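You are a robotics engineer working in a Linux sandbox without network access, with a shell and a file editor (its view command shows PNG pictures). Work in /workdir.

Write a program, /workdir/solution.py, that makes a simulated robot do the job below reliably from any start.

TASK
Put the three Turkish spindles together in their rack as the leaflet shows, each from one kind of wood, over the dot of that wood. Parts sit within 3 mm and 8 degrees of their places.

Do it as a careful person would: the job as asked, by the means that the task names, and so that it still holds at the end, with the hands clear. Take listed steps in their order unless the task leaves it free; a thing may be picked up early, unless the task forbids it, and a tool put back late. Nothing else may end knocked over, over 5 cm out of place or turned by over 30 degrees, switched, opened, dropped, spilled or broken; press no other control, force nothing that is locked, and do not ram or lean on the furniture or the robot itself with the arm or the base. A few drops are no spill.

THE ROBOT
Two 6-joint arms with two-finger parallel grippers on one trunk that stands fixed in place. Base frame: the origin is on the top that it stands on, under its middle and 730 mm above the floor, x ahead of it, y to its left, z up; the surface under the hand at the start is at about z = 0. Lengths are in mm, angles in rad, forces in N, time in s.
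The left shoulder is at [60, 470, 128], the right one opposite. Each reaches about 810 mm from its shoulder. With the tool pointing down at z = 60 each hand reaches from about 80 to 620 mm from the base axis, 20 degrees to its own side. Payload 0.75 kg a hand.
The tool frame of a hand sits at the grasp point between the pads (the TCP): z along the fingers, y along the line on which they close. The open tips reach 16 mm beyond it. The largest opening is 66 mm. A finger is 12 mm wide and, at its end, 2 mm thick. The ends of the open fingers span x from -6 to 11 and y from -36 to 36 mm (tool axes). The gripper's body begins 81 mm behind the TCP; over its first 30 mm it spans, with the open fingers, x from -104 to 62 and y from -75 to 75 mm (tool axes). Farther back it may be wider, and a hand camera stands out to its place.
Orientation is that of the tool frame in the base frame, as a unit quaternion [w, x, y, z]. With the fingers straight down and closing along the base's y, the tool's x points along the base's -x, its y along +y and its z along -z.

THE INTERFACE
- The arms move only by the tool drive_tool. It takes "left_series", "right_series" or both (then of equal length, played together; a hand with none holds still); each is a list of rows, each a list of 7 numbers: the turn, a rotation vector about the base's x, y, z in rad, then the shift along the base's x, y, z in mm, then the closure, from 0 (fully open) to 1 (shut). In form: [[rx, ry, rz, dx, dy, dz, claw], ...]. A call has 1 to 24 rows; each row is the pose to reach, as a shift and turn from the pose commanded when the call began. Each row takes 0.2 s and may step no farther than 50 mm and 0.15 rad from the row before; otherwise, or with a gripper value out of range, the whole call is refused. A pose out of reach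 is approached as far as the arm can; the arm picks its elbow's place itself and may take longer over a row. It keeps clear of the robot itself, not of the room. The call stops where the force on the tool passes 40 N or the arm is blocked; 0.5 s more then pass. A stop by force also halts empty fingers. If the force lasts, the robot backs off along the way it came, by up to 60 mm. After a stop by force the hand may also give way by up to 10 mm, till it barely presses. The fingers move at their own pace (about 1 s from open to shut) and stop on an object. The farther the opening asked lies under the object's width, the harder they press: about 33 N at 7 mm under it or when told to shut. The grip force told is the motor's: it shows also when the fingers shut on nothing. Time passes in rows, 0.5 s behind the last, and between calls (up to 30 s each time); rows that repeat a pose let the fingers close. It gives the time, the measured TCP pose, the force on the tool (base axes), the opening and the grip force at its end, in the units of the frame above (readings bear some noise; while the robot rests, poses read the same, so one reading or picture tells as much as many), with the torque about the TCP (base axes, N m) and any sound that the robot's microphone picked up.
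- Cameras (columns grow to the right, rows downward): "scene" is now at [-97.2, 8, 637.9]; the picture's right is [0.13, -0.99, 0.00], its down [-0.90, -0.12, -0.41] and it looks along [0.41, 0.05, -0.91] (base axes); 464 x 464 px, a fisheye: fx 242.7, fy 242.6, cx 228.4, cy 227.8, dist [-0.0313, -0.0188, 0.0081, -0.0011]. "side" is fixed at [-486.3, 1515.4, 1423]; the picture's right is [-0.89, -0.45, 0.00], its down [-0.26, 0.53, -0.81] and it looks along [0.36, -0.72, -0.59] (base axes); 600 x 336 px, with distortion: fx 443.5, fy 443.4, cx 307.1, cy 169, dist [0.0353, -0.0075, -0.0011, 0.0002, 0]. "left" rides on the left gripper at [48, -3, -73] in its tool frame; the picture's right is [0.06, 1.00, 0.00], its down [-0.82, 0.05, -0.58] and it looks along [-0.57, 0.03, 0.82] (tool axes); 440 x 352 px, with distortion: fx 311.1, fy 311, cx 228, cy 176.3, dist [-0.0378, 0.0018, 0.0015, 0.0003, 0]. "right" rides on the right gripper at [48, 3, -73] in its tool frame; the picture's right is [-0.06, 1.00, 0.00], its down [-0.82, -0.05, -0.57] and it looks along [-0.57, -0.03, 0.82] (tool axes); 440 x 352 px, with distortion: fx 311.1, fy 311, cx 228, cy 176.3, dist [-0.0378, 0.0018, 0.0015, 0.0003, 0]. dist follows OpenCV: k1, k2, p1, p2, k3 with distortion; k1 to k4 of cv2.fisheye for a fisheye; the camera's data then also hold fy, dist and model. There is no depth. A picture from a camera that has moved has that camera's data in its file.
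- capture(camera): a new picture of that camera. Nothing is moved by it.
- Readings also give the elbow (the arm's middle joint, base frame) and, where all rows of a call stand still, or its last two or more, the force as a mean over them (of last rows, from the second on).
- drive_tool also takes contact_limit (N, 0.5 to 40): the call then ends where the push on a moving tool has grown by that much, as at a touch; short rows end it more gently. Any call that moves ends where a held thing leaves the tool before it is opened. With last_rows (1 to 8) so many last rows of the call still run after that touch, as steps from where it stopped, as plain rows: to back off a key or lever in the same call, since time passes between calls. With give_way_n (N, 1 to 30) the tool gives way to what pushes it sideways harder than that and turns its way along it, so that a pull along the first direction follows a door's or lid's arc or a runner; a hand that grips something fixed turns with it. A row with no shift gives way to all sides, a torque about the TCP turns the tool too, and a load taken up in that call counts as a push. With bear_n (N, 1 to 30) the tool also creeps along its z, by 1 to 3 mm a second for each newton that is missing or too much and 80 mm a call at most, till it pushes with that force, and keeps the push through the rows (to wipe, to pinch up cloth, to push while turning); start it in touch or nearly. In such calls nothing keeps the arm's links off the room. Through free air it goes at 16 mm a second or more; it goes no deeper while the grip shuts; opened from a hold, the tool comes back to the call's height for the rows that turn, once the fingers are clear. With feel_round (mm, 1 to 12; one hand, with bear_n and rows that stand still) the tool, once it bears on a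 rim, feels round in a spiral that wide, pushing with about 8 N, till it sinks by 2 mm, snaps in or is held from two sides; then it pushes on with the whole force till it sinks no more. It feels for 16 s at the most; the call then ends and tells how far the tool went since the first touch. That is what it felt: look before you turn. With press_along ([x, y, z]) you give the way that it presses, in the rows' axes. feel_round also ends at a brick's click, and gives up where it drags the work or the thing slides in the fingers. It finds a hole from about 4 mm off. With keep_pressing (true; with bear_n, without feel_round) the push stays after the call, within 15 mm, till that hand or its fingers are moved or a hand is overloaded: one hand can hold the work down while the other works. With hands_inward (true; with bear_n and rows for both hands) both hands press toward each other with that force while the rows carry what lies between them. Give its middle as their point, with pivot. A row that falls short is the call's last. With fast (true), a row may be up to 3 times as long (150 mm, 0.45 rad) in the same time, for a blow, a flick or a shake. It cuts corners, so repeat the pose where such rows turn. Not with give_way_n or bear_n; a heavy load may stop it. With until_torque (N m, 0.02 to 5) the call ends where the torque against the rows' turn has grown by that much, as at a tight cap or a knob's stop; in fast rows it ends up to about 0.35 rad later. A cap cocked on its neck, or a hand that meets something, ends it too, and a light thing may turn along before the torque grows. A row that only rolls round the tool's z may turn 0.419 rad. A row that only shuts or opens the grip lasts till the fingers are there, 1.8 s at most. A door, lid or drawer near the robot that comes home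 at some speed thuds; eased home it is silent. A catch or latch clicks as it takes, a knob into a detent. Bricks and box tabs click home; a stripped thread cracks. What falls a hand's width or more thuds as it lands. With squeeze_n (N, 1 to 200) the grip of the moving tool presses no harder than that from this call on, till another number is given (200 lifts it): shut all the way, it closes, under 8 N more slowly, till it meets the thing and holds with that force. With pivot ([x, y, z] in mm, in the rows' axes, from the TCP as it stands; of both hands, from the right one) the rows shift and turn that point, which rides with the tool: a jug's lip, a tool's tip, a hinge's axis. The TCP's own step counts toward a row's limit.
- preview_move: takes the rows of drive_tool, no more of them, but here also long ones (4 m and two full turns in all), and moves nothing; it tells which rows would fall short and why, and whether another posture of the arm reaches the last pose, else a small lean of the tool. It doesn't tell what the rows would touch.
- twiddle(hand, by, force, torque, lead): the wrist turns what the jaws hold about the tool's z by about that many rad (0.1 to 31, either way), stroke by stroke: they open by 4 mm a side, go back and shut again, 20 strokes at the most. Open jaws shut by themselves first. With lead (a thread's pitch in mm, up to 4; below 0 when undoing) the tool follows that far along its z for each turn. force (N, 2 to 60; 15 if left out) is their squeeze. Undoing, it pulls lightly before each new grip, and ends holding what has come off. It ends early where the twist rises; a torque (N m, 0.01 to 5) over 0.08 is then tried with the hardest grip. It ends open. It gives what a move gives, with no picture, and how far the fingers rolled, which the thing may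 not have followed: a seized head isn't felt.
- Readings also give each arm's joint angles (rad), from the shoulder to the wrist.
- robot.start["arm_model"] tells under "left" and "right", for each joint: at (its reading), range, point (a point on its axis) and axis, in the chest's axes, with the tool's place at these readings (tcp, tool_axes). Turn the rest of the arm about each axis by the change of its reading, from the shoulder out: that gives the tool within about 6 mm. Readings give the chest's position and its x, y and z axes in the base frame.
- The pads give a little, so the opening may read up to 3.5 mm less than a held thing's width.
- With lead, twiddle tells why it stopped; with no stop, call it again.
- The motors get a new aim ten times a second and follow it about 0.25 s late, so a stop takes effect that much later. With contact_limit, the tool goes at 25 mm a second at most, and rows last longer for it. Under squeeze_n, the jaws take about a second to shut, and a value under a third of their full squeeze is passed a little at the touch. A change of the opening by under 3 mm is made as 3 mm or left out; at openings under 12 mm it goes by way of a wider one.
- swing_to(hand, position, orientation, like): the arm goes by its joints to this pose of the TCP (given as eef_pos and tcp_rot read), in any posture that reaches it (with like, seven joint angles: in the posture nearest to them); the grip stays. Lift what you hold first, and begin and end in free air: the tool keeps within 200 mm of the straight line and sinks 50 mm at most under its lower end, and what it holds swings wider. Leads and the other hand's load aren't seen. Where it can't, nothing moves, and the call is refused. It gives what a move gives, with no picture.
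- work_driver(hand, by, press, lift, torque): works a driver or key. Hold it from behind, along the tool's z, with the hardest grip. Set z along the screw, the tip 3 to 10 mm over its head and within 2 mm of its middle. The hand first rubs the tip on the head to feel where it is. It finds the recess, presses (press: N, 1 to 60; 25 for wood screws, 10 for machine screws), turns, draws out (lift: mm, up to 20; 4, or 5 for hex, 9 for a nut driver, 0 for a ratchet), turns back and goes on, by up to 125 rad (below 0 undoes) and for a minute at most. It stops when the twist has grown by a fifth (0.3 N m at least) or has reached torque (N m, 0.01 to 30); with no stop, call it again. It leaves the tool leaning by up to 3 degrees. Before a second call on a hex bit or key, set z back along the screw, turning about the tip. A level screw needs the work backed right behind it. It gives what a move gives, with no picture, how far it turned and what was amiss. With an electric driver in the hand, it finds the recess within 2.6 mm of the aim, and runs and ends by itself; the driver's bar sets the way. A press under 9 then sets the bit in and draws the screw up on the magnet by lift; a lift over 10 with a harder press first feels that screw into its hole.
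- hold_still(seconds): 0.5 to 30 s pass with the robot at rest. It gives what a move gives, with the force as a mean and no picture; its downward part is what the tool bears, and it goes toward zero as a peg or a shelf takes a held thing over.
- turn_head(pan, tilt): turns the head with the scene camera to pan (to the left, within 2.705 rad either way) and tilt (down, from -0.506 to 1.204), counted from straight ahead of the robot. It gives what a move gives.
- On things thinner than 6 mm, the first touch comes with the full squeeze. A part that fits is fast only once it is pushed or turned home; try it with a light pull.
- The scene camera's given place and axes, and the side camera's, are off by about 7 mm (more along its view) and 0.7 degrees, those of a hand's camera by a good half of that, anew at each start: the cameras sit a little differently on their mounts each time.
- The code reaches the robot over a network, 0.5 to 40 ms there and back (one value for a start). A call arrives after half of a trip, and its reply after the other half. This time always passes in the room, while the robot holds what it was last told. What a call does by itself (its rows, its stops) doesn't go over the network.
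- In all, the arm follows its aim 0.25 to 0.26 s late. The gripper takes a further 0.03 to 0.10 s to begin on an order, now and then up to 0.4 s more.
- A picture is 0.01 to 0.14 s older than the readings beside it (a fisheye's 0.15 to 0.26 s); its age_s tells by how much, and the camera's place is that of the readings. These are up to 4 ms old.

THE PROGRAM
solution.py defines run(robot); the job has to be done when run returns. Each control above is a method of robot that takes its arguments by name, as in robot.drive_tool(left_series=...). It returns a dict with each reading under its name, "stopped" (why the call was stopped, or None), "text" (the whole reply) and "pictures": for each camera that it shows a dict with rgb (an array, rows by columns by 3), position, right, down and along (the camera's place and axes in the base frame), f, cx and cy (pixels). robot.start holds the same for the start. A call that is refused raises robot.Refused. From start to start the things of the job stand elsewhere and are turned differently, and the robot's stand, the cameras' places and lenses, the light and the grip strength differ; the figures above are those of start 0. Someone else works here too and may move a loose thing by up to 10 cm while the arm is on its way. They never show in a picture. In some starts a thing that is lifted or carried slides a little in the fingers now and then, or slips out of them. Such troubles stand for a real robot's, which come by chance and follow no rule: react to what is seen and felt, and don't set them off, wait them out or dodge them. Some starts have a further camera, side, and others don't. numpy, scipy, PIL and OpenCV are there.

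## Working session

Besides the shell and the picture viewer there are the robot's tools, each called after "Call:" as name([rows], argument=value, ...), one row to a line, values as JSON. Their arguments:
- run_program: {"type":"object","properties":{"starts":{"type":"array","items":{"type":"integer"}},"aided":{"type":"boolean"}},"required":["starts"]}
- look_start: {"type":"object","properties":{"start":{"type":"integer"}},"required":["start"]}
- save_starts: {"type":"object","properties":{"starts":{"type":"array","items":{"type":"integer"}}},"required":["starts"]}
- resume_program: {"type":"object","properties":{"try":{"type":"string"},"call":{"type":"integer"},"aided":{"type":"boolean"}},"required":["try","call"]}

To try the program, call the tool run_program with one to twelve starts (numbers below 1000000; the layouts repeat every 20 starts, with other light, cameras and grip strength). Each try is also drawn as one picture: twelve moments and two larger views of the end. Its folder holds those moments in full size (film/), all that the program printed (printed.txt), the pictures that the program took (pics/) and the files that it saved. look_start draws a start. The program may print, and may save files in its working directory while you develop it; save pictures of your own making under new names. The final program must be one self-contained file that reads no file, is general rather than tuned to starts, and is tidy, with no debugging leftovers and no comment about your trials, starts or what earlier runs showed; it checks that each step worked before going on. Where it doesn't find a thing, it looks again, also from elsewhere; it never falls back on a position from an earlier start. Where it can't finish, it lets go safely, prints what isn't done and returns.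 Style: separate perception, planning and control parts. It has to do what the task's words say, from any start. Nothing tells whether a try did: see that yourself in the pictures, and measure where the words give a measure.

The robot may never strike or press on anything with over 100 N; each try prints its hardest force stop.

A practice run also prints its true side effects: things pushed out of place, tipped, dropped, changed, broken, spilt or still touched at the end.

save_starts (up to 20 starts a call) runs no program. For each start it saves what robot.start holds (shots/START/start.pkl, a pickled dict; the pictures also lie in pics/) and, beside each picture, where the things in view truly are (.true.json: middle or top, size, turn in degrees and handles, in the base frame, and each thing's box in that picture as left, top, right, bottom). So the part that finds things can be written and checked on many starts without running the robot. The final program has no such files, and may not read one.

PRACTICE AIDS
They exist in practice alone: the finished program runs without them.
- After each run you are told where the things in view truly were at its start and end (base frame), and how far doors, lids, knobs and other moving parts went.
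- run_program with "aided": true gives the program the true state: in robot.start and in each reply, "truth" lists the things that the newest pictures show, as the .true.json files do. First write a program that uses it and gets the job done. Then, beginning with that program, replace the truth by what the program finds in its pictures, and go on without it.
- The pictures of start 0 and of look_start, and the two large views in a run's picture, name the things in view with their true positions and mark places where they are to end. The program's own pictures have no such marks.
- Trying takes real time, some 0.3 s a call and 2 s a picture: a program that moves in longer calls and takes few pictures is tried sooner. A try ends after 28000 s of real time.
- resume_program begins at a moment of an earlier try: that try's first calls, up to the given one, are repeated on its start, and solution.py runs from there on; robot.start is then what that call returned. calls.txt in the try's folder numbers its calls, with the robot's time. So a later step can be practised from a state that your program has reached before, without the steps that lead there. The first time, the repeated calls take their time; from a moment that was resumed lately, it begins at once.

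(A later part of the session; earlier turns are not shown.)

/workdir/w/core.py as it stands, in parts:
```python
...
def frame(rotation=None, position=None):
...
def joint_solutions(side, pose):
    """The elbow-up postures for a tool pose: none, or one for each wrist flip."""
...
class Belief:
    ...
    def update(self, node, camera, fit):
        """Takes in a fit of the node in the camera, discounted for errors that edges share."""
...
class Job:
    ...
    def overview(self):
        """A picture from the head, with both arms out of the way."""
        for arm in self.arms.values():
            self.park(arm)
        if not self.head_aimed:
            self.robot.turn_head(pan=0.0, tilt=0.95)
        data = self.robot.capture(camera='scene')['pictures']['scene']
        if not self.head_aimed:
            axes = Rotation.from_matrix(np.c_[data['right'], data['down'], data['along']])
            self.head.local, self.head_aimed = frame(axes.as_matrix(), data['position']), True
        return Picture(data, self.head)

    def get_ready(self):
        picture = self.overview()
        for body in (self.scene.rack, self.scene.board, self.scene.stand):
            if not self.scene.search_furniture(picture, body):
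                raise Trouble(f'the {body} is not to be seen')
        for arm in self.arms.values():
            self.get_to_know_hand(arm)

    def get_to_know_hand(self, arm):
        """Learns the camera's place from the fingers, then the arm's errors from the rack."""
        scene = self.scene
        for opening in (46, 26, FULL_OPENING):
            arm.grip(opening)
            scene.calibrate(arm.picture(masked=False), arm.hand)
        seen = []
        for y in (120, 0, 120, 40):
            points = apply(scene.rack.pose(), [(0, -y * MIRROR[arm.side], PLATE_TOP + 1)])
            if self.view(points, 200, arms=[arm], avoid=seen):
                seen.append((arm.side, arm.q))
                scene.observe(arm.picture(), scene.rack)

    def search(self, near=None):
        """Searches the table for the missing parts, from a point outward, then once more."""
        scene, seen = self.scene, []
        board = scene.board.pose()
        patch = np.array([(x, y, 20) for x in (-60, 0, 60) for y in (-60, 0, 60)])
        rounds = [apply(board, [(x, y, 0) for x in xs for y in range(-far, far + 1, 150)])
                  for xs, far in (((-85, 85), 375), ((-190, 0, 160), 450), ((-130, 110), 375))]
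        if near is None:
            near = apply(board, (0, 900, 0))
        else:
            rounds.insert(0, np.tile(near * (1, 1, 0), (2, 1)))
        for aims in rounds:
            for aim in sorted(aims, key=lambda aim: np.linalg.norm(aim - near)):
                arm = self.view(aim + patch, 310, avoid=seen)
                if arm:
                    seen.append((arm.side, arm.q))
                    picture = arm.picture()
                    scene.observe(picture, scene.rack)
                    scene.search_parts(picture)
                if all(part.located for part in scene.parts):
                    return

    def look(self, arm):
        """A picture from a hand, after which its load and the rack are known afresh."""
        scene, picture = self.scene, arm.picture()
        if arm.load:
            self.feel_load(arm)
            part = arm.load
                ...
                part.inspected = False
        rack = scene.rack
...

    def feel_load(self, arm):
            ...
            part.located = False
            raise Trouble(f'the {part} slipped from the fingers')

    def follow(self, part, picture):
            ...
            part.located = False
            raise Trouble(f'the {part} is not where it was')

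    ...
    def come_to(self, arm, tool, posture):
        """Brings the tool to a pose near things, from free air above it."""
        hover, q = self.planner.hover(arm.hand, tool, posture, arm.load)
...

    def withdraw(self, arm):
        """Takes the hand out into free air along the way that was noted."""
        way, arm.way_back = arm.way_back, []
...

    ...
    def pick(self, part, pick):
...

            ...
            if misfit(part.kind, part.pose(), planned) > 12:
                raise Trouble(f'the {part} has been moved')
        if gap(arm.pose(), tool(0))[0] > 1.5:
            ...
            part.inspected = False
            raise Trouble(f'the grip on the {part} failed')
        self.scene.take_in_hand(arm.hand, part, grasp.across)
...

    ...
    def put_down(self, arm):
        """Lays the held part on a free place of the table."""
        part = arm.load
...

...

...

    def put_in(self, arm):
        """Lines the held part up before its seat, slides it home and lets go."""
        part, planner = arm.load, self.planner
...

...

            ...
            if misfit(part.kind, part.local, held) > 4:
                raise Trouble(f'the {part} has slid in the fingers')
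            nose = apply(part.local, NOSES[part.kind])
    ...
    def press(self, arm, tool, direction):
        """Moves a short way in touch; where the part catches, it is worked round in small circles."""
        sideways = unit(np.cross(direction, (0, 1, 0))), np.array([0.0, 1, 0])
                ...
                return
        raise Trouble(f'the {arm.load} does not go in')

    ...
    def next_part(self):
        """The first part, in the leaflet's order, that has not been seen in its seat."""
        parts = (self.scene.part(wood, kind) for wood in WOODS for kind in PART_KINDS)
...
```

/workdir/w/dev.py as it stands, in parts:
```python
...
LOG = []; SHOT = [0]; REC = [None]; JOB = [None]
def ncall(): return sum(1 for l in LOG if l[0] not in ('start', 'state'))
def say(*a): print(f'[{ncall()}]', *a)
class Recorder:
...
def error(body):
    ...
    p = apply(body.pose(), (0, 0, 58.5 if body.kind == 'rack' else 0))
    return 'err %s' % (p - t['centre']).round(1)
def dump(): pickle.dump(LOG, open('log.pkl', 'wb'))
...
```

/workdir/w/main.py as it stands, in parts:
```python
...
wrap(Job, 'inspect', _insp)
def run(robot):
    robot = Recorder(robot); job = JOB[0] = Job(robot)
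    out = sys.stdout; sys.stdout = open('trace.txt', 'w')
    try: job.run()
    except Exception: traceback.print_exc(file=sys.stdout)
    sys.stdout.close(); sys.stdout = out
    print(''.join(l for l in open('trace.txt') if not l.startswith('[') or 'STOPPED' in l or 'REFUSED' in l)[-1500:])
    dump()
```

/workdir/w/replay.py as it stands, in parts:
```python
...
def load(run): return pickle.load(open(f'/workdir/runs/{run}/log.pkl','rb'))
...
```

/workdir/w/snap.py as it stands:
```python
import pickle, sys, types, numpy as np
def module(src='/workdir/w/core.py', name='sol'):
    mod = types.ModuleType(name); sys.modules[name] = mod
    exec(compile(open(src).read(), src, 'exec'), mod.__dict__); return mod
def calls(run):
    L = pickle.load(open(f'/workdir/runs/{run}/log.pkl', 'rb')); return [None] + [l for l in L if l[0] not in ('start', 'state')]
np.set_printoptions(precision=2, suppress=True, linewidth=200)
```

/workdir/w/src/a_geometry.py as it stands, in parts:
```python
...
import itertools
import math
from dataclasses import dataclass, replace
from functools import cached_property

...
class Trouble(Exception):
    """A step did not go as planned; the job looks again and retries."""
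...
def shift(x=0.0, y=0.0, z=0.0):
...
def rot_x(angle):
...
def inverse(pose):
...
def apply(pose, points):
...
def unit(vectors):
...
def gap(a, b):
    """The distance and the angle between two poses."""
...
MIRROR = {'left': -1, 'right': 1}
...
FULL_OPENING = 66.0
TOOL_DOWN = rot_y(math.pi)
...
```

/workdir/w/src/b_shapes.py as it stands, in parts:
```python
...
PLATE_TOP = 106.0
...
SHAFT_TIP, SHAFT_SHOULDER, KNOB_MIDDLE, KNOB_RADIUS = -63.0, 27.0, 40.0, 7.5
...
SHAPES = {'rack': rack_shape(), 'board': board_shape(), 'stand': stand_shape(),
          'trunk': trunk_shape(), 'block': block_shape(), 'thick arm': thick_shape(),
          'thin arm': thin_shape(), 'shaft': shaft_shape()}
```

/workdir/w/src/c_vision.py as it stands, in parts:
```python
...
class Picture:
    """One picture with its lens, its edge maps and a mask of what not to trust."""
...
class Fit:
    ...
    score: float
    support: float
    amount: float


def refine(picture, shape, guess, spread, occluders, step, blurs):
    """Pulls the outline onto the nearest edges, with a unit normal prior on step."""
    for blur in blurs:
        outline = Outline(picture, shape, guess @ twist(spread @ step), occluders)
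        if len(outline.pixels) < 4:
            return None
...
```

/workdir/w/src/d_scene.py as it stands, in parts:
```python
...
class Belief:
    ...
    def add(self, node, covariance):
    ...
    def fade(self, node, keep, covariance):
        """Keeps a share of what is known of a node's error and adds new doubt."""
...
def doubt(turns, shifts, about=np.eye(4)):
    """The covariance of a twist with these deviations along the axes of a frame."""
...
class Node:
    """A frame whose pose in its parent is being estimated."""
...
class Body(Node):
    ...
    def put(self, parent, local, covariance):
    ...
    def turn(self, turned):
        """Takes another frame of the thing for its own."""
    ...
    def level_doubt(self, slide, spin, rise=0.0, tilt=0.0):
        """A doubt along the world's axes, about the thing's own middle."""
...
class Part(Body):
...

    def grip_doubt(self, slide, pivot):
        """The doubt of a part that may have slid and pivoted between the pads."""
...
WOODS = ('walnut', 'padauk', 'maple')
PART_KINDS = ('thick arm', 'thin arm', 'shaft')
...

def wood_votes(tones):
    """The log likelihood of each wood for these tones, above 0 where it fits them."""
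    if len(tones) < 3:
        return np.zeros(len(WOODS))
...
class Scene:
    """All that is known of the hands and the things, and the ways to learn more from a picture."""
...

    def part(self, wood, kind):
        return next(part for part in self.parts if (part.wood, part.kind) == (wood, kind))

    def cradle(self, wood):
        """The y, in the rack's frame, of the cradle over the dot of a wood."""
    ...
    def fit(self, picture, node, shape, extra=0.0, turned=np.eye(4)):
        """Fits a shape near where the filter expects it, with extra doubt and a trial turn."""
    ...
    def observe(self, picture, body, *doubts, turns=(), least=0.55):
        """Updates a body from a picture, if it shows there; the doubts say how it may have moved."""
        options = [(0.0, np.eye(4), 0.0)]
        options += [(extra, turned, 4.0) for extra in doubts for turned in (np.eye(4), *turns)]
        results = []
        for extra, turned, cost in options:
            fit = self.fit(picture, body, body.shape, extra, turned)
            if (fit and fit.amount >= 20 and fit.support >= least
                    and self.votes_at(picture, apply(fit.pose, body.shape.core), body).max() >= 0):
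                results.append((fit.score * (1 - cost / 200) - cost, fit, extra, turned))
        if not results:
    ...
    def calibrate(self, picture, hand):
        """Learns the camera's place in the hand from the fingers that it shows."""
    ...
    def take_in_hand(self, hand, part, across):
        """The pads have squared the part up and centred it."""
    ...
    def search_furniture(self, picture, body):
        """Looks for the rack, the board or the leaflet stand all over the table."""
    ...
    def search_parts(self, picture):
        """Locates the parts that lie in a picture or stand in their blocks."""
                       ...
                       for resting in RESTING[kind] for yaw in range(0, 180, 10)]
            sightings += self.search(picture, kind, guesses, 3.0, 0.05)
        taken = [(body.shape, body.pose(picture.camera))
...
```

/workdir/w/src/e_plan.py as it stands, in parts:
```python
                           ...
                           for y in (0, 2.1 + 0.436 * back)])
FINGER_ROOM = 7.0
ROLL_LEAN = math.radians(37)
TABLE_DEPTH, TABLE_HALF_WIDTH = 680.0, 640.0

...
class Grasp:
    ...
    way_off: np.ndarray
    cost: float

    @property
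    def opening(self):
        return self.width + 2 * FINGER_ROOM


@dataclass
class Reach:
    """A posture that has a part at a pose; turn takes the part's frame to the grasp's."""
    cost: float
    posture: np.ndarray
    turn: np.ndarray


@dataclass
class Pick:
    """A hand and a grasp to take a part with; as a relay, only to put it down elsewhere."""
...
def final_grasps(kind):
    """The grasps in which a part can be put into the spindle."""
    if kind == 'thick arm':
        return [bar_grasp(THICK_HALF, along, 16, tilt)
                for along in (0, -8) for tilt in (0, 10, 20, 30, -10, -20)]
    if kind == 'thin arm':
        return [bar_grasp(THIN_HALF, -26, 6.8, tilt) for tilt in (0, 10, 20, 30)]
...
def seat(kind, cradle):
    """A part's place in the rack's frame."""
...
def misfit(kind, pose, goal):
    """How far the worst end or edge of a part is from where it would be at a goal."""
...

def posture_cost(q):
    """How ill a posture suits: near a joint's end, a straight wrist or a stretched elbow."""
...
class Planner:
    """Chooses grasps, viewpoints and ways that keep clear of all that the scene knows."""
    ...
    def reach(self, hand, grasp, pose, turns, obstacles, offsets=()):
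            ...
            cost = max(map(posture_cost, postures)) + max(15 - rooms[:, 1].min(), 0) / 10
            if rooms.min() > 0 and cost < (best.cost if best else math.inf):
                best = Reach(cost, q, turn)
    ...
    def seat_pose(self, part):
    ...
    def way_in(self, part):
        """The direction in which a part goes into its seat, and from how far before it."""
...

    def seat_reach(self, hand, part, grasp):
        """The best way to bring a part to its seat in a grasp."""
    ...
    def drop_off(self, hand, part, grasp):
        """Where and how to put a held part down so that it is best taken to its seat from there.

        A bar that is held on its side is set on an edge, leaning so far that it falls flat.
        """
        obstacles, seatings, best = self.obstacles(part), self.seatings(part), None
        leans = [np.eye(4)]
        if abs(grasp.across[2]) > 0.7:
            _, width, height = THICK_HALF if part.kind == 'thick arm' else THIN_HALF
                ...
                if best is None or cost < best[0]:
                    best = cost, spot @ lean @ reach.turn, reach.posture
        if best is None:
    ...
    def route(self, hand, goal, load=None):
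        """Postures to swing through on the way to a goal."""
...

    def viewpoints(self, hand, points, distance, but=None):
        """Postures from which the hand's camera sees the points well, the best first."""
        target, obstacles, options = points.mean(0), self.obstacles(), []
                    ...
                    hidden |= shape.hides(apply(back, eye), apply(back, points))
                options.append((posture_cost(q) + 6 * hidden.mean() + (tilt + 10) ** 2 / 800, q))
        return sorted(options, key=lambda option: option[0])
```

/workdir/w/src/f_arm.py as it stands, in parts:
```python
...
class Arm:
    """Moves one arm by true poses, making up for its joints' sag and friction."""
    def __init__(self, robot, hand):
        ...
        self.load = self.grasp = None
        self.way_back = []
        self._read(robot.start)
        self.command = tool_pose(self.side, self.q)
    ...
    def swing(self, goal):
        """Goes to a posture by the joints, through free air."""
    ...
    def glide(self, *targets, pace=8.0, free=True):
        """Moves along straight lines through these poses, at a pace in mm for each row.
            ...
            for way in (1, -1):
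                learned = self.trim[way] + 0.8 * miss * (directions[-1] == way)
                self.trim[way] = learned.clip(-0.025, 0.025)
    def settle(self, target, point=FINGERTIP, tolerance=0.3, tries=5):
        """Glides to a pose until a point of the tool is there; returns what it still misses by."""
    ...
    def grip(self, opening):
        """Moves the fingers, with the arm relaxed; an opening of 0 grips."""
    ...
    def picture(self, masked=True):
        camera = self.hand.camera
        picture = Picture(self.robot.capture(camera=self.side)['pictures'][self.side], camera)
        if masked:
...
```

```bash
cd /workdir/w; cat > t4.py <<'EOF'
from snap import *
M=module(); globals().update(M.__dict__)
run=sys.argv[1]; C=calls(run)
def q_of(r,side):
    w,x,y,z=r[f'{side}_tcp_rot']; pose=frame(Rotation.from_quat([x,y,z,w]).as_matrix(),r[f'{side}_eef_pos']); c=np.delete(r[f'{side}_joint angles'],2)
    return min(joint_solutions(side,pose),key=lambda q:abs(q-c).sum()),pose
cmd={}; lastq={}
lo,hi=int(sys.argv[2]),int(sys.argv[3])
np.set_printoptions(precision=1,suppress=True,linewidth=200)
for n in range(1,hi+1):
    nm,kw,r=C[n]
    if r is None: continue
    if nm=='swing_to':
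        w,x,y,z=kw['orientation']; side=kw['hand']; cmd[side]=frame(Rotation.from_quat([x,y,z,w]).as_matrix(),kw['position']); rows=None
    elif nm=='drive_tool':
        side='left' if 'left_series' in kw else 'right'; rows=kw[side+'_series']; o=cmd[side]
        P=[frame(cv2.Rodrigues(np.array(w[:3]))[0]@o[:3,:3],o[:3,3]+w[3:6]) for w in rows]; cmd[side]=P[-1]
    else: continue
    q,pose=q_of(r,side)
    if n>=lo:
        f=lambda T:min(joint_solutions(side,T),key=lambda a:abs(a-q).sum())
        print(n,side,len(rows or []),'moved',(q-lastq[side])*1000,'push cmd-q',(f(P[-2] if rows and len(P)>1 else cmd[side])-q)*1000,'rest cmd-q',(f(cmd[side])-q)*1000)
    lastq[side]=q
EOF
python t4.py 012_start5 136 149; python t4.py 012_start5 169 175;  python t4.py 012_start5 183 189
```

```text
136 left 8 moved [  5.5  33.9  17.3  -0.2 -34.7   4.1] push cmd-q [ 1.5 -5.1  5.8  3.7 -9.4  4.4] rest cmd-q [ -1.6 -23.9  -3.6   0.4  -8.   -0.9]
137 left 6 moved [-3.4 -0.8  6.2  3.4 -8.3 -2.3] push cmd-q [ -1.2 -42.    3.1   0.8  -6.1   7.2] rest cmd-q [  1.2 -23.4  -8.   -2.7  -2.2   1.7]
139 left 6 moved [  0.1   3.2   6.7  -3.3 -15.2   4.6] push cmd-q [ 0.1 -5.4  7.3 -2.8 -8.5  4. ] rest cmd-q [  0.1 -23.9  -3.1  -0.3  -4.   -2.7]
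140 left 6 moved [-0.6 -0.6  4.   1.4 -5.7 -6.4] push cmd-q [  0.7 -23.4   6.4   0.7  -5.1  -3.1] rest cmd-q [  0.7 -23.4  -5.5  -1.5   0.6   2.6]
141 left 6 moved [ 1.4 -1.   0.6 -3.4  3.3  3.1] push cmd-q [  1.  -22.5  -6.   -0.2   2.9   5.2] rest cmd-q [ -0.7 -22.5  -6.    1.7  -1.6   1. ]
142 left 6 moved [-1.8  0.5 -1.9  2.5 -5.4  2.3] push cmd-q [ -0.6  -4.6 -16.    1.   -0.7   3.4] rest cmd-q [  0.8 -23.   -4.1   0.2   3.6  -1. ]
143 left 6 moved [-0.6  1.7  7.6  2.1  8.7 -7.9] push cmd-q [ 2.8 -5.8  0.2 -1.8 -0.8  2.5] rest cmd-q [  1.8 -24.5 -11.1  -1.8  -3.2   6.3]
145 left 6 moved [  1.1  -0.  -13.3  -2.1  -4.7   8.5] push cmd-q [  2.4 -44.7  -7.9  -0.9  -2.6   1.4] rest cmd-q [  0.7 -26.4   1.1  -0.   -1.8   0. ]
146 left 6 moved [-0.4 -3.2 10.4  0.9 -3.3 -0.5] push cmd-q [  1.1 -43.6  -0.3  -1.   -0.1  -0.8] rest cmd-q [  1.1 -24.3  -6.9  -1.    1.1  -0.4]
147 left 5 moved [  0.7   1.4  29.3  -1.9 -30.3   0.9] push cmd-q [ 2.1 -3.2 -9.5 -0.   7.1 -2.9] rest cmd-q [ 2.1 -3.2 -9.5 -0.   7.1 -2.9]
148 left 4 moved [-1.8  0.5  5.9  3.9 -7.3 -3.8] push cmd-q [ 2.4 -1.3 -2.4 -2.2 -1.1  1. ] rest cmd-q [ 2.4 -1.3 -2.4 -2.2 -1.1  1. ]
149 left 4 moved [  0.5  -0.9  11.5  -0.9 -14.5   0.6] push cmd-q [ 3.6  1.8 -3.8 -3.1  1.2  2.9] rest cmd-q [ 3.6  1.8 -3.8 -3.1  1.2  2.9]
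169 left 8 moved [-28.1  57.8 -24.4  53.8  34.5 -29. ] push cmd-q [ -2.1  -4.9 -14.1   4.4   2.4  -3.1] rest cmd-q [  0.5 -26.2  -8.8   1.6   3.9   0.5]
170 left 6 moved [ 0.9 -4.2  0.9  4.9 -1.9  0.2] push cmd-q [  2.2 -43.3 -17.9   0.6   7.2   3.7] rest cmd-q [  0.2 -23.5 -11.2  -2.8   7.3   1. ]
171 left 6 moved [-0.3  1.  -6.5 -5.4  8.9  1.9] push cmd-q [  2.9  -4.5 -15.   -0.8   2.6   3.3] rest cmd-q [  0.7 -24.2  -6.5   1.2   0.5  -0.1]
172 left 6 moved [ 1.6  0.9 -0.3  2.   7.2  2.7] push cmd-q [  1.9 -25.2   2.4   1.2  -8.7  -2.9] rest cmd-q [ -0.6 -25.2  -5.3  -0.   -8.   -2.9]
173 left 6 moved [-3.9 -2.4  2.4  0.4 -6.3 -2.5] push cmd-q [  0.7 -42.3   1.9  -0.5  -7.3  -3.8] rest cmd-q [  2.9 -22.8  -6.8  -0.5  -4.2  -0.4]
175 left 6 moved [  0.4  -2.    5.8  10.3 -12.4 -10.9] push cmd-q [  0.4 -41.6   0.3  -0.   -3.4  -1.3] rest cmd-q [  0.4 -22.6  -8.3  -1.3   1.4   2.3]
183 left 8 moved [ -2.6  25.1  27.8   3.4 -55.7  -5.8] push cmd-q [ 1.9 -4.8 -1.5 -0.7  2.5  1.8] rest cmd-q [  3.  -23.4  -9.5  -1.4   6.2   4.4]
185 left 6 moved [ 1.8  1.8 13.6 -2.5 -8.7  2. ] push cmd-q [ 2.6 -4.4 -0.1 -0.1 -1.9  4.5] rest cmd-q [  2.4 -22.8  -7.3   0.2  -0.7   3.5]
186 left 6 moved [ 2.4  1.1  5.   0.  -6.1  2.4] push cmd-q [ 0.7 -5.1 -4.4  0.5  2.   3.2] rest cmd-q [  0.2 -23.7 -11.9   0.6   4.3   1.6]
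187 left 6 moved [-0.1 -0.9 -9.   1.5  7.5 -0.2] push cmd-q [ -0.2 -41.4 -10.4  -0.1  -0.8   0.2] rest cmd-q [ -0.4 -23.1  -4.5  -0.5  -1.8   1.3]
188 left 6 moved [-0.1 -0.   7.4  0.  -7.4 -0.1] push cmd-q [ -1.5 -23.   -6.   -0.8   4.6  -0.4] rest cmd-q [ -1.1 -23.   -9.9  -0.7   3.9   1.1]
189 left 6 moved [-0.8 -0.6 -0.3 -2.   1.4 -0.6] push cmd-q [ -2.1 -22.3 -13.5   0.8   1.9  -0.5] rest cmd-q [ -1.  -22.3 -10.5   1.1   3.8   1.3]
```

```bash
cd /workdir/w; cp -r src src_bak2; python - <<'EOF'
import re
def sub(f,a,b,n=1):
    s=open(f).read(); assert s.count(a)>=1,(f,a); open(f,'w').write(s.replace(a,b) if n==0 else s.replace(a,b,n))
f='src/c_vision.py'
sub(f,"""    support: float
    amount: float

""","""    support: float
    amount: float

    @property
    def evidence(self):
        \"\"\"The score, less the price of the freedom that it was reached with.\"\"\"
        return self.score - 0.5 * np.linalg.slogdet(np.eye(6) + self.information)[1]

""")
f='src/d_scene.py'
sub(f,"""        options = [(0.0, np.eye(4), 0.0)]
        options += [(extra, turned, 4.0) for extra in doubts for turned in (np.eye(4), *turns)]
        results = []
        for extra, turned, cost in options:
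""","""        options = [(0.0, np.eye(4), 1.0)]
        options += [(extra, turned, 0.98) for extra in doubts for turned in (np.eye(4), *turns)]
        results = []
        for extra, turned, credit in options:
""")
sub(f,"results.append((fit.score * (1 - cost / 200) - cost, fit, extra, turned))","results.append((credit * fit.evidence, fit, extra, turned))")
sub(f,"sightings += self.search(picture, kind, guesses, 3.0, 0.05)","sightings += self.search(picture, kind, guesses, 3.0, 0.01)")
sub(f,"""    def grip_doubt(self, slide, pivot):""","""    def rest_doubts(self):
        \"\"\"The ways in which a part at rest may lie otherwise than thought: slid, tipped or both.\"\"\"
        return (self.level_doubt(1.5, 0.03), self.level_doubt(1.5, 0.03, 3, 0.07),
                self.level_doubt(8, 0.15), self.level_doubt(8, 0.15, 4, 0.15))

    def grip_doubt(self, slide, pivot):""")
f='src/e_plan.py'
sub(f,"FINGER_ROOM = 7.0\n","FINGER_ROOM = 7.0\nTIGHT_ROOM = 4.0\n")
sub(f,"""    cost: float

    @property
    def opening(self):
        return self.width + 2 * FINGER_ROOM
""","""    cost: float
    give: float = 0.0
    room: float = FINGER_ROOM

    @property
    def opening(self):
        return self.width + 2 * self.room

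    @property
    def rolled(self):
        return abs(self.across[2]) > 0.7

    def as_held(self, part):
        \"\"\"The grasp as it has turned out; the fingers may then graze what the part is set on.\"\"\"
        return replace(self, tool=inverse(part.local), give=2.0,
                       room=TIGHT_ROOM if self.rolled else FINGER_ROOM)
""")
sub(f,"if rooms.min() > 0 and cost <","if (rooms > (-grasp.give, 0)).all() and cost <")
sub(f,"if abs(grasp.across[2]) > 0.7:","if grasp.rolled:")
sub(f,"best = cost, spot @ lean @ reach.turn, reach.posture","best = cost, spot @ lean @ reach.turn, spot @ reach.turn, reach.posture")
sub(f,"""        A bar that is held on its side is set on an edge, leaning so far that it falls flat.
""","""        Returns the pose to let go in, the pose that it then rests in and the arm's posture.
        A bar that is held on its side is set on an edge, leaning so far that it falls flat.
""")
sub(f,"""    def viewpoints(self, hand, points, distance, but=None):
        \"\"\"Postures from which the hand's camera sees the points well, the best first.\"\"\"""","""    def viewpoints(self, hand, points, distance, but, earlier):
        \"\"\"Costs and postures for the hand's camera to see the points, unlike from earlier eyes.\"\"\"""")
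sub(f,"""                options.append((posture_cost(q) + 6 * hidden.mean() + (tilt + 10) ** 2 / 800, q))
        return sorted(options, key=lambda option: option[0])""","""                novelty = min((np.linalg.norm(unit(eye - target) - unit(other - target))
                               for other in earlier), default=1.0)
                options.append((posture_cost(q) + 6 * hidden.mean() + (tilt + 10) ** 2 / 800
                                - 2 * min(novelty, 0.8) + 0.15 * abs(q - hand.joints.readings).max(), q))
        return options""")
f='src/f_arm.py'
sub(f,"0.8 * miss","0.5 * miss")
EOF
cat > src/g_job.py <<'EOF'


# =============================================================================
# The job
# =============================================================================

NOSES = {'thick arm': (0, 0, 0), 'thin arm': (48, 0, 0), 'shaft': (0, 0, SHAFT_TIP)}
STATIONS = {'thick arm': (8, 3, -1),
            'thin arm': (56, 51, 46, 40, 32, 22, 12, 5, 0),
            'shaft': (87, 82, 76, 70, 62, 54, 44, 32, 20, 10, 4, -1)}
MOST_TROUBLES = 8


class Job:
    def __init__(self, robot):
        self.robot = robot
        self.scene = Scene()
        self.planner = Planner(self.scene)
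        self.arms = {side: Arm(robot, hand) for side, hand in self.scene.hands.items()}
        self.head = Node(self.scene.belief, None, np.eye(4), doubt(0.012, (6, 6, 10)))
        self.head_aimed = False
        self.relayed = set()
        self.troubles = Counter()

    # ----- moving about -----

    def travel(self, arm, posture):
        for other in self.arms.values():
            if other is not arm:
                self.park(other)
        for q in self.planner.route(arm.hand, posture, arm.load):
            arm.swing(q)

    def park(self, arm):
        pose = shift(260, -440 * MIRROR[arm.side], 300) @ TOOL_DOWN
        posture = joint_solutions(arm.side, pose)[0]
        if abs(arm.q - posture).max() > 0.1:
            for q in self.planner.route(arm.hand, posture, arm.load):
                arm.swing(q)

    def view(self, points, distance, eyes, but=None, arms=None):
        """Takes a free hand to where its camera sees the points, and adds that place to the eyes."""
        options = [(cost, arm, q) for arm in arms or self.arms.values()
                   for cost, q in self.planner.viewpoints(arm.hand, points, distance, but, eyes)]
        if not options:
            return None
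        _, arm, posture = min(options, key=lambda option: option[0])
        self.travel(arm, posture)
        if arm.hand.opening < FULL_OPENING - 3:
            arm.grip(FULL_OPENING)
        eyes.append(arm.hand.camera.pose()[:3, 3])
        return arm

    # ----- looking -----

    def overview(self):
        """A picture from the head, with both arms out of the way."""
        for arm in self.arms.values():
            self.park(arm)
        if not self.head_aimed:
            self.robot.turn_head(pan=0.0, tilt=0.95)
        data = self.robot.capture(camera='scene')['pictures']['scene']
        if not self.head_aimed:
            axes = Rotation.from_matrix(np.c_[data['right'], data['down'], data['along']])
            self.head.local, self.head_aimed = frame(axes.as_matrix(), data['position']), True
        return Picture(data, self.head)

    def get_ready(self):
        picture = self.overview()
        for body in (self.scene.rack, self.scene.board, self.scene.stand):
            if not self.scene.search_furniture(picture, body):
                raise Trouble(f'the {body} is not to be seen')
        for arm in self.arms.values():
            self.get_to_know_hand(arm)

    def get_to_know_hand(self, arm):
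        """Learns the camera's place from the fingers, then the arm's errors from the rack."""
        scene, eyes = self.scene, []
        for opening in (46, 26, FULL_OPENING):
            arm.grip(opening)
            scene.calibrate(arm.picture(masked=False), arm.hand)
        for y in (120, 0, 120, 40):
            points = apply(scene.rack.pose(), [(0, -y * MIRROR[arm.side], PLATE_TOP + 1)])
            if self.view(points, 200, eyes, arms=[arm]):
                scene.observe(arm.picture(), scene.rack)

    def search(self, near=None):
        """Searches the table for the missing parts, from a point outward, then once more."""
        scene, eyes = self.scene, []
        board = scene.board.pose()
        patch = np.array([(x, y, 20) for x in (-60, 0, 60) for y in (-60, 0, 60)])
        rounds = [apply(board, [(x, y, 0) for x in xs for y in range(-far, far + 1, 150)])
                  for xs, far in (((-85, 85), 375), ((-190, 0, 160), 450), ((-130, 110), 375))]
        if near is None:
            near = apply(board, (0, 900, 0))
        else:
            rounds.insert(0, np.tile(near * (1, 1, 0), (2, 1)))
        for aims in rounds:
            for aim in sorted(aims, key=lambda aim: np.linalg.norm(aim - near)):
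                arm = self.view(aim + patch, 310, eyes)
                if arm:
                    scene.search_parts(self.look(arm))
                if all(part.located for part in scene.parts):
                    return
        raise Trouble('a part is not to be seen')

    def look(self, arm):
        """A picture from a hand, after which its load and the rack are known afresh."""
        scene, picture = self.scene, arm.picture()
        if arm.load:
            self.feel_load(arm)
            part = arm.load
            part.inspected = bool(
                scene.observe(picture, part, part.grip_doubt(1, 0.04), part.grip_doubt(6, 0.3)))
        rack = scene.rack
        scene.observe(picture, rack, rack.level_doubt(1.5, 0.006))
        return picture

    def feel_load(self, arm):
        part = arm.load
        if arm.hand.opening < arm.grasp.width - 5:
            self.let_go(arm, self.scene.world, part.pose())
            part.located = False
            raise Trouble(f'the {part} slipped from the fingers')

    def follow(self, part, picture):
        """Finds a part that is not held again near where it was."""
        may_be_rolled = part.parent is self.scene.world and part.kind != 'shaft' and not part.inspected
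        return self.scene.observe(picture, part, *part.rest_doubts(), least=0.6,
                                  turns=[rot_x(math.pi / 2)] * may_be_rolled)

    def follow_spindle(self, part, picture):
        """Follows those parts of a part's spindle that have been put in before it."""
        for other in self.scene.spindle(part.wood)[:PART_KINDS.index(part.kind)]:
            if other.located and other.parent is self.scene.rack:
                self.follow(other, picture)

    def inspect(self, part):
        """Looks at a part closely from two sides; one that fails to show twice counts as lost."""
        eyes, results = [], []
        while results.count(True) < 2:
            arm = self.view(apply(part.pose(), part.shape.core), 190, eyes, but=part)
            if arm is None:
                break
            picture = self.look(arm)
            results.append(bool(self.follow(part, picture)))
            if results.count(False) == 2:
                part.located = False
                raise Trouble(f'the {part} is not where it was')
            if part.parent is self.scene.rack:
                self.follow_spindle(part, picture)
        part.inspected = True

    # ----- handling -----

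    def come_to(self, arm, tool, posture):
        """Brings the tool to a pose near things, from free air above it."""
        hover, q = self.planner.hover(arm.hand, tool, posture, arm.load)
        self.travel(arm, q)
        arm.way_back = [hover]

    def withdraw(self, arm):
        """Takes the hand out into free air along the way that was noted."""
        way, arm.way_back = arm.way_back, []
        if way:
            arm.glide(*way, pace=10, free=False)

    def retreat(self, arm, offset):
        """Moves by an offset and then up into free air."""
        clear = shift(*offset) @ arm.pose()
        arm.way_back = [clear, self.planner.hover(arm.hand, clear, arm.q, arm.load)[0]]
        self.withdraw(arm)

    def pick(self, part, pick):
        arm, grasp = self.arms[pick.side], pick.grasp
        part.turn(pick.reach.turn)
        planned = part.pose()

        def tool(off):
            return part.pose() @ shift(*grasp.way_off * off) @ grasp.tool

        arm.grip(grasp.opening)
        self.come_to(arm, tool(45), pick.reach.posture)
        for off, tolerance in ((45, 3.0), (20, 1.5), (0, 0.8)):
            arm.settle(tool(off), tolerance=tolerance)
            arm.way_back.insert(0, tool(max(off, 20)))
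            if not self.follow(part, self.look(arm)) or misfit(part.kind, part.pose(), planned) > 12:
                part.inspected = False
                raise Trouble(f'the {part} has been moved')
        if gap(arm.pose(), tool(0))[0] > 1.5:
            arm.settle(tool(0), tolerance=0.8)
        way_out = self.planner.way_out(part)
        arm.grip(0)
        if abs(arm.hand.opening + 1.5 - grasp.width) > 3.5:
            arm.grip(grasp.opening)
            part.inspected = False
            raise Trouble(f'the grip on the {part} failed')
        self.scene.take_in_hand(arm.hand, part, grasp.across)
        arm.load, arm.grasp, arm.tries = part, grasp, 0 if pick.relay else 3
        self.look(arm)
        self.retreat(arm, way_out)
        self.look(arm)

    def let_go(self, arm, parent, pose, covariance=0.0):
        """Opens the fingers; the part is then expected at a pose in its new parent."""
        part, arm.load = arm.load, None
        opening = arm.grasp.as_held(part).opening
        part.put(parent, pose, covariance)
        part.inspected = False
        arm.grip(opening)

    def put_down(self, arm):
        """Lays the held part on a free place of the table."""
        part = arm.load
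        goal, rest, posture = self.planner.drop_off(arm.hand, part, arm.grasp.as_held(part))

        def tool(height):
            return shift(z=height) @ goal @ inverse(part.local)

        self.come_to(arm, tool(30), posture)
        self.look(arm)
        arm.settle(tool(6), tolerance=1.5)
        arm.glide(tool(-1.5), pace=3, free=False)
        self.relayed.add(part)
        self.let_go(arm, self.scene.world, rest)
        self.scene.belief.fade(part, 1.0, part.level_doubt(6 if arm.grasp.rolled else 2, 0.04, 1.5, 0.008))
        self.retreat(arm, goal[:3, :3] @ arm.grasp.way_off * 30)

    def put_in(self, arm):
        """Lines the held part up before its seat, slides it home and lets go."""
        part, planner = arm.load, self.planner
        arm.tries -= 1
        reach = planner.seat_reach(arm.hand, part, arm.grasp.as_held(part))
        if reach is None:
            arm.tries = 0
            return
        distance = planner.way_in(part)[1]

        def tool(before):
            direction = planner.way_in(part)[0]
            return shift(*-direction * before) @ planner.seat_pose(part) @ reach.turn @ inverse(part.local)

        self.come_to(arm, tool(distance + 6), reach.posture)
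        held = part.local
        for before, tolerance in ((distance + 6, 1.5), (distance, 0.6), (distance, 0.6)):
            self.follow_spindle(part, self.look(arm))
            if misfit(part.kind, part.local, held) > 4 or not part.inspected:
                raise Trouble(f'the {part} has slid in the fingers')
            if self.next_part() is not part:
                raise Trouble(f'the {self.next_part()} is out of its seat')
            nose = apply(part.local, NOSES[part.kind])
            if np.linalg.norm(apply(arm.pose(), nose) - apply(tool(before), nose)) > tolerance:
                arm.settle(tool(before), nose, tolerance)
        arm.way_back.insert(0, tool(distance))
        for before in STATIONS[part.kind]:
            self.press(arm, tool(before), planner.way_in(part)[0])
        home = tool(STATIONS[part.kind][-1])
        for radius in (0.8, 1.5, 2.2):
            self.follow_spindle(part, self.look(arm))
            if misfit(part.kind, part.pose(), planner.seat_pose(part)) < 1.5:
                break
            arm.glide(*circle(home, planner.way_in(part)[0], radius), home, pace=3, free=False)
        way_off = part.pose()[:3, :3] @ arm.grasp.way_off
        self.let_go(arm, self.scene.rack, seat(part.kind, self.scene.cradle(part.wood)) @ reach.turn,
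                    SEAT_PLAY[part.kind])
        self.retreat(arm, way_off * 30)

    def press(self, arm, tool, direction):
        """Moves a short way in touch; where the part catches, it is worked round in small circles."""
        for radius in (0, 0.8, 1.5, 2.2):
            arm.glide(*circle(tool, direction, radius), tool, pace=3, free=False)
            self.feel_load(arm)
            if direction @ (tool[:3, 3] - arm.pose()[:3, 3]) < 2.5:
                return
        raise Trouble(f'the {arm.load} does not go in')

    # ----- the order of work -----

    def is_done(self, part):
        return (part.located and part.inspected and part.parent is self.scene.rack
                and misfit(part.kind, part.pose(), self.planner.seat_pose(part)) < 2.2)

    def next_part(self):
        """The first part, in the leaflet's order, that has not been seen in its seat."""
        woods = (wood for wood in WOODS if self.troubles[wood] < MOST_TROUBLES)
        return next((part for wood in woods for part in self.scene.spindle(wood)
                     if not self.is_done(part)), None)

    def advance(self, part):
        """Takes the next step toward having a part in its seat."""
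        arm = next((arm for arm in self.arms.values() if arm.load), None)
        if arm and arm.load is part and arm.tries > 0:
            self.put_in(arm)
        elif arm:
            self.put_down(arm)
        elif not part.located:
            self.search(None if part.parent is None else part.pose()[:3, 3])
        elif not part.inspected:
            self.inspect(part)
        else:
            self.pick(part, self.planner.pick(part, part in self.relayed))

    def recover(self):
        """Gets both hands into free air after a trouble."""
        for arm in self.arms.values():
            for step in (self.feel_load, self.withdraw) if arm.load else (self.withdraw,):
                try:
                    step(arm)
                except Trouble as trouble:
                    print(trouble)

    def work(self):
        while part := self.next_part():
            try:
                self.advance(part)
            except Trouble as trouble:
                print(trouble)
                self.troubles[part.wood] += 1
                self.recover()
        for arm in self.arms.values():
            self.park(arm)

    def run(self):
        self.get_ready()
        self.work()
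EOF
python - <<'EOF'
def sub(f,a,b,n=1):
    s=open(f).read(); assert s.count(a)>=1,(f,a); open(f,'w').write(s.replace(a,b) if n==0 else s.replace(a,b,n))
sub('src/a_geometry.py',"import math\n","import math\nfrom collections import Counter\n")
sub('src/d_scene.py',"""    def part(self, wood, kind):
        return next(part for part in self.parts if (part.wood, part.kind) == (wood, kind))
""","""    def spindle(self, wood):
        \"\"\"The parts of one wood, in the order in which they are put together.\"\"\"
        return [part for kind in PART_KINDS for part in self.parts
                if (part.wood, part.kind) == (wood, kind)]
""")
sub('src/d_scene.py',"""

def wood_votes(""","""SEAT_PLAY = {'thick arm': doubt((0.003, 0.003, 0.006), (0.35, 0.25, 0.15)),
             'thin arm': doubt((0.01, 0.012, 0.015), (1.2, 0.4, 0.25)),
             'shaft': doubt((0.012, 0.012, 0), (0.3, 0.3, 0.7))}


def wood_votes(""")
sub('src/e_plan.py',"""def posture_cost(q):""","""def circle(pose, direction, radius):
    \"\"\"The pose carried once round a direction that is about square to the base's y.\"\"\"
    first = unit(np.cross(direction, (0, 1, 0)))
    second = np.cross(first, direction)
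    angles = np.arange(9 if radius else 0) * np.pi / 4
    return [shift(*radius * (math.cos(a) * first + math.sin(a) * second)) @ pose for a in angles]


def posture_cost(q):""")
sub('src/e_plan.py',"""    def seat_reach(self""","""    def way_out(self, part):
        \"\"\"The shift that frees a part from its spindle, its block or the table.\"\"\"
        direction, distance = self.way_in(part)
        ahead = self.seat_pose(part)[:3, 3] - part.pose()[:3, 3]
        if part.parent is self.scene.rack and np.linalg.norm(np.cross(ahead, direction)) < 8:
            return direction * min(ahead @ direction - distance - 3, 0)
        return np.array([0, 0, 55.0 if part.kind == 'shaft' else 25.0])

    def seat_reach(self""")
sub('src/f_arm.py',"        self.way_back = []\n","        self.tries = 0\n        self.way_back = []\n")
s=open('dev.py').read()
s=s.replace("def ncall(): return sum(","BASE = [0]\ndef ncall(): return BASE[0] + sum(")
s=s.replace("    return 'err %s' % (p - t['centre']).round(1)","    up = abs(body.pose()[2, :3])\n    return 'err %s tilt %.0f/%s' % ((p - t['centre']).round(1), math.degrees(math.acos(min(1, up.max()))), t.get('tilt'))")
s+='''
class _P(pickle.Pickler):
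    def persistent_id(self, o):
        if isinstance(o, Recorder): return ('robot', 0)
        if isinstance(o, Shape):
            for k, v in SHAPES.items():
                if v is o: return ('shape', k)
        if isinstance(o, type) and globals().get(o.__name__) is o and o.__module__ == Job.__module__: return ('class', o.__name__)
class _U(pickle.Unpickler):
    def persistent_load(self, p): return REC[0] if p[0] == 'robot' else SHAPES[p[1]] if p[0] == 'shape' else globals()[p[1]]
def load_snapshot(path): return _U(open(path, 'rb')).load()
_advance = Job.advance
def _adv(self, part):
    _P(open(f's{ncall():04d}.pkl', 'wb')).dump(self); return _advance(self, part)
Job.advance = _adv
'''
open('dev.py','w').write(s)
open('main.py','w').write('''def run(robot):
    robot = Recorder(robot)
    out = sys.stdout; sys.stdout = open('trace.txt', 'w')
    try:
        if robot.start['time_s'] > 1:
            path = open('/workdir/w/resume.txt').read().strip(); BASE[0] = int(path[-8:-4])
            job = JOB[0] = load_snapshot(path); job.work()
        else:
            job = JOB[0] = Job(robot); job.run()
    except Exception: traceback.print_exc(file=sys.stdout)
    print('END', ncall(), 't=%.0f' % robot.last['time_s'], 'cpu %.0f' % time.process_time())
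    sys.stdout.close(); sys.stdout = out
    print(''.join(l for l in open('trace.txt') if not l.startswith('[') or 'STOPPED' in l or 'REFUSED' in l)[-1500:])
    dump()
''')
EOF
sed -i 's/MOST_TROUBLES = 8/MOST_TROUBLES = 3/' src/g_job.py; ./build.sh w/dev.py w/main.py
```

```text
(no output)
```

Call:
run_program(starts=[5], aided=true)

```text
start 5: the program ran to its end; ended at 1707 s after 880 calls; force stops 0; side effects: none; picture: runs/013_start5/film.png
truly, at the start (base frame, mm): walnut thick arm middle [438.0, 268.0, 19.0], turned 90.0 degrees; walnut thin arm middle [275.0, -360.0, 19.0], turned -90.0 degrees; walnut shaft middle [406.0, -314.0, 72.0], turned -90.0 degrees; padauk thick arm middle [445.0, 25.0, 19.0], turned 2.0 degrees; padauk thin arm middle [275.0, -260.0, 19.0], turned -90.0 degrees; padauk shaft middle [404.0, -374.0, 72.0], turned -90.0 degrees; maple thick arm middle [259.0, 297.0, 19.0], turned 48.0 degrees; maple thin arm middle [275.0, -310.0, 19.0], turned -90.0 degrees; maple shaft middle [406.0, -254.0, 72.0], turned -90.0 degrees; spindle rack middle [315.0, -30.0, 68.0], turned -90.0 degrees; spindle rack kit board middle [335.0, -30.0, 27.0], turned -90.0 degrees; spindle rack leaflet middle [621.0, -30.0, 213.0], turned -90.0 degrees
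truly, at the end (base frame, mm): walnut thick arm middle [301.0, 83.0, 125.0], turned 92.0 degrees; walnut thin arm middle [118.0, -151.0, 4.0], turned 180.0 degrees; walnut shaft middle [406.0, -314.0, 72.0], turned -90.0 degrees; padauk thick arm middle [306.0, -29.0, 125.0], turned -87.0 degrees; padauk thin arm middle [306.0, -29.0, 125.0], turned -88.0 degrees; padauk shaft middle [307.0, -30.0, 106.0], turned -42.0 degrees; maple thick arm middle [312.0, -141.0, 125.0], turned 93.0 degrees; maple thin arm middle [312.0, -141.0, 125.0], turned -87.0 degrees; maple shaft middle [312.0, -141.0, 106.0], turned -138.0 degrees
the left hand has no free way
the left hand has no free way
the left hand has no free way
the padauk shaft is not where it was
[371] STOPPED stopped in row 13 (right hand): the held thing left the tool; the commanded pose is now the measured one
the right arm was stopped: stopped in row 13 (right hand): the held thing left the tool; the commanded pose is now the measured one
the padauk thin arm slipped from the fingers
a part is not to be seen
[687] REFUSED swing_to it found no way there; nothing moved
the maple shaft is not where it was
a part is not to be seen
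the right hand has no free way
END 880 t=1707 cpu 669
```

```bash
cd /workdir; grep -v -E 'obs rack sup|located|FAILED n 1' runs/013_start5/trace.txt | awk -F'[][]' '$2>=108 && $2<=345 || !/^\[/' | cut -c1-120 | head -150
```

```text
[108]   obs walnut thick arm sup 0.82 n 81 step 3.2 err [-1.6 -0.9 -1.5] tilt 0/1
[115]   obs walnut thick arm sup 0.77 n 97 step 0.8 err [-1.8 -0.   0.1] tilt 0/0
[117]   obs walnut thick arm sup 0.72 n 116 step 1.8 err [-1.8 -0.   0.1] tilt 0/0
[120]   obs walnut thin arm sup 0.82 n 110 step 2.4 err [-1.1  0.7 -2.6] tilt 0/0
[122]   obs walnut thin arm sup 0.80 n 111 step 4.0 err [-1.1  1.  -2.7] tilt 1/0
[127]   obs walnut thin arm sup 0.82 n 90 step 1.6 err [-1.1  0.8 -2.3] tilt 1/0
[130]   obs walnut thin arm sup 0.83 n 96 step 2.0 err [-1.1  0.7 -1.9] tilt 1/0
[133]   obs walnut thin arm sup 0.83 n 100 step 2.0 err [-1.1  0.6 -1.5] tilt 1/0
[136]   obs walnut thin arm sup 0.81 n 78 step 1.1 err [-0.5  0.1 -0.5] tilt 1/0
[138]   obs walnut thin arm sup 0.81 n 80 step 0.6 err [-0.8  0.4 -0.1] tilt 1/0
[142]   obs walnut thin arm sup 0.84 n 79 step 1.7 err [-2.   1.5  1.1] tilt 0/1
[151]   obs walnut thin arm sup 0.83 n 111 step 2.4 err [-2.   0.8  0.8] tilt 0/0
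[153]   obs walnut thin arm sup 0.74 n 112 step 1.2 err [-2.2  0.9  0.7] tilt 0/0
the left hand has no free way
the left hand has no free way
the left hand has no free way
[164]   obs padauk thick arm sup 0.86 n 135 step 0.5 err [-2.2  1.  -2.1] tilt 2/0
[166]   obs padauk thick arm sup 0.86 n 94 step 0.7 err [-2.2  0.9 -1.9] tilt 2/0
[173]   obs padauk thick arm sup 0.85 n 80 step 1.3 err [-2.2  1.  -1.9] tilt 2/0
[175]   obs padauk thick arm sup 0.85 n 91 step 2.1 err [-2.2  1.  -1.6] tilt 2/0
[181]   obs padauk thick arm sup 0.84 n 103 step 2.2 err [-2.2  0.9 -1.6] tilt 1/0
[189]   obs padauk thick arm sup 0.81 n 83 step 1.5 err [-2.3  1.2 -0.8] tilt 1/0
[191]   obs padauk thick arm sup 0.78 n 83 step 1.7 err [-2.3  0.7 -1.6] tilt 1/0
[194]   obs padauk thick arm sup 0.82 n 83 step 1.8 err [-2.4  0.6 -1.1] tilt 1/1
[199]   obs padauk thick arm sup 0.82 n 83 step 1.5 err [-1.7 -0.  -0.3] tilt 0/0
[204]   obs padauk thick arm sup 0.82 n 83 step 1.1 err [-2.1 -0.2 -1.1] tilt 0/0
[209]   obs padauk thick arm sup 0.81 n 83 step 0.9 err [-2.1 -0.1 -0.9] tilt 0/0
[215]   obs padauk thick arm sup 0.86 n 94 step 1.8 err [-2.2  0.2 -0.1] tilt 0/0
[217]   obs padauk thick arm sup 0.82 n 119 step 2.1 err [-2.3  0.1 -0.1] tilt 0/0
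[220]   obs padauk thin arm sup 0.83 n 102 step 2.2 err [-1.9  0.  -0.6] tilt 0/0
[222]   obs padauk thin arm sup 0.84 n 117 step 1.1 err [-1.8  0.1 -0.8] tilt 0/0
[229]   obs padauk thin arm sup 0.83 n 106 step 1.3 err [-1.7  0.  -0.6] tilt 0/0
[231]   obs padauk thin arm sup 0.82 n 106 step 1.5 err [-1.6  0.  -0.6] tilt 0/0
[234]   obs padauk thin arm sup 0.80 n 112 step 1.3 err [-1.7  0.  -0.5] tilt 0/0
[237]   obs padauk thin arm sup 0.82 n 85 step 0.5 err [-1.8 -0.3 -0.5] tilt 0/0
[239]   obs padauk thin arm sup 0.83 n 85 step 0.5 err [-2.  -0.4 -0.8] tilt 0/0
[243]   obs padauk thin arm sup 0.82 n 85 step 0.9 err [-1.7 -0.4  0.4] tilt 0/1
[246]   obs padauk thin arm sup 0.82 n 85 step 0.7 err [-1.1  0.2  1.6] tilt 0/1
[246]   obs padauk thick arm sup 0.82 n 77 step 1.7 err [-2.2  0.4 -0.2] tilt 0/0
[250]   obs padauk thin arm sup 0.82 n 85 step 0.6 err [-1.1  0.2 -0.7] tilt 0/0
[250]   obs padauk thick arm sup 0.83 n 63 step 1.5 err [-2.2  0.4 -0.2] tilt 0/0
[260]   obs padauk thin arm sup 0.80 n 49 step 3.2 err [-1.6  0.8 -0.7] tilt 0/1
[260]   obs padauk thick arm sup 0.78 n 48 step 2.2 err [-2.1 -0.4 -0.2] tilt 0/0
[262]   obs padauk thin arm sup 0.77 n 48 step 2.8 err [-1.7  0.1 -1.4] tilt 0/1
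[262]   obs padauk thick arm sup 0.77 n 50 step 1.8 err [-2.1 -0.4 -0.3] tilt 0/0
[264]   obs padauk thin arm sup 0.77 n 48 step 2.6 err [-1.7 -0.  -1.3] tilt 1/1
[264]   obs padauk thick arm sup 0.77 n 50 step 1.9 err [-2.2  0.6 -0.3] tilt 0/0
[272]   obs padauk thin arm sup 0.83 n 71 step 1.3 err [-2.   0.5 -0.1] tilt 0/0
[272]   obs padauk thick arm sup 0.86 n 94 step 1.5 err [-2.2  0.6 -0.3] tilt 0/0
[277]   obs padauk thin arm sup 0.84 n 74 step 1.4 err [-2.2  0.6 -0.2] tilt 0/0
[277]   obs padauk thick arm sup 0.79 n 97 step 0.7 err [-2.2  0.6 -0.3] tilt 0/0
[280]   obs padauk shaft FAILED n 20
[282]   obs padauk shaft sup 0.85 n 20 step 1.1 err [-0.5  0.1  0.2] tilt 1/1
the padauk shaft is not where it was
[286]   obs padauk shaft FAILED n 21
[288]   obs padauk shaft sup 0.83 n 21 step 0.7 err [-0.7  0.3  0.1] tilt 1/1
[290]   obs padauk shaft sup 0.84 n 22 step 1.2 err [-1.   0.3  0. ] tilt 1/1
[292]   obs padauk shaft sup 0.82 n 21 step 0.5 err [-1.3  0.1  0.1] tilt 0/1
[301]   obs padauk shaft sup 0.86 n 45 step 0.8 err [-1.1  0.3 -0.3] tilt 0/1
[303]   obs padauk shaft sup 0.85 n 48 step 0.6 err [-1.   0.3 -0.5] tilt 0/1
[309]   obs padauk shaft sup 0.85 n 49 step 0.8 err [-1.   0.3 -0.5] tilt 0/1
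[312]   obs padauk shaft sup 0.85 n 35 step 1.4 err [-1.2  0.6 -0.2] tilt 1/1
[314]   obs padauk shaft sup 0.85 n 46 step 1.5 err [-1.5  0.3 -0.5] tilt 1/1
[318]   obs padauk shaft sup 0.82 n 46 step 1.9 err [-1.6  0.3  0.3] tilt 0/0
[318]   obs padauk thick arm sup 0.83 n 43 step 1.4 err [-2.2  0.7 -0.3] tilt 0/0
[318]   obs padauk thin arm sup 0.84 n 47 step 1.6 err [-2.   0.6 -0.3] tilt 0/0
[324]   obs padauk shaft sup 0.81 n 46 step 2.4 err [-1.1  0.5  1.3] tilt 0/0
[324]   obs padauk thick arm sup 0.75 n 46 step 0.7 err [-2.2  0.7 -0.3] tilt 0/0
[324]   obs padauk thin arm sup 0.85 n 56 step 1.1 err [-2.2  0.4  0.5] tilt 4/0
[330]   obs padauk shaft sup 0.81 n 46 step 2.2 err [-1.7  1.   0.2] tilt 1/1
[330]   obs padauk thick arm sup 0.80 n 42 step 0.7 err [-2.2  0.7 -0.3] tilt 0/0
[330]   obs padauk thin arm sup 0.85 n 46 step 0.9 err [-2.2  0.3  1.1] tilt 4/0
the right arm was stopped: stopped in row 13 (right hand): the held thing left the tool; the commanded pose is now the m
the padauk thin arm slipped from the fingers
a part is not to be seen
the maple shaft is not where it was
a part is not to be seen
the right hand has no free way
END 880 t=1707 cpu 669
```

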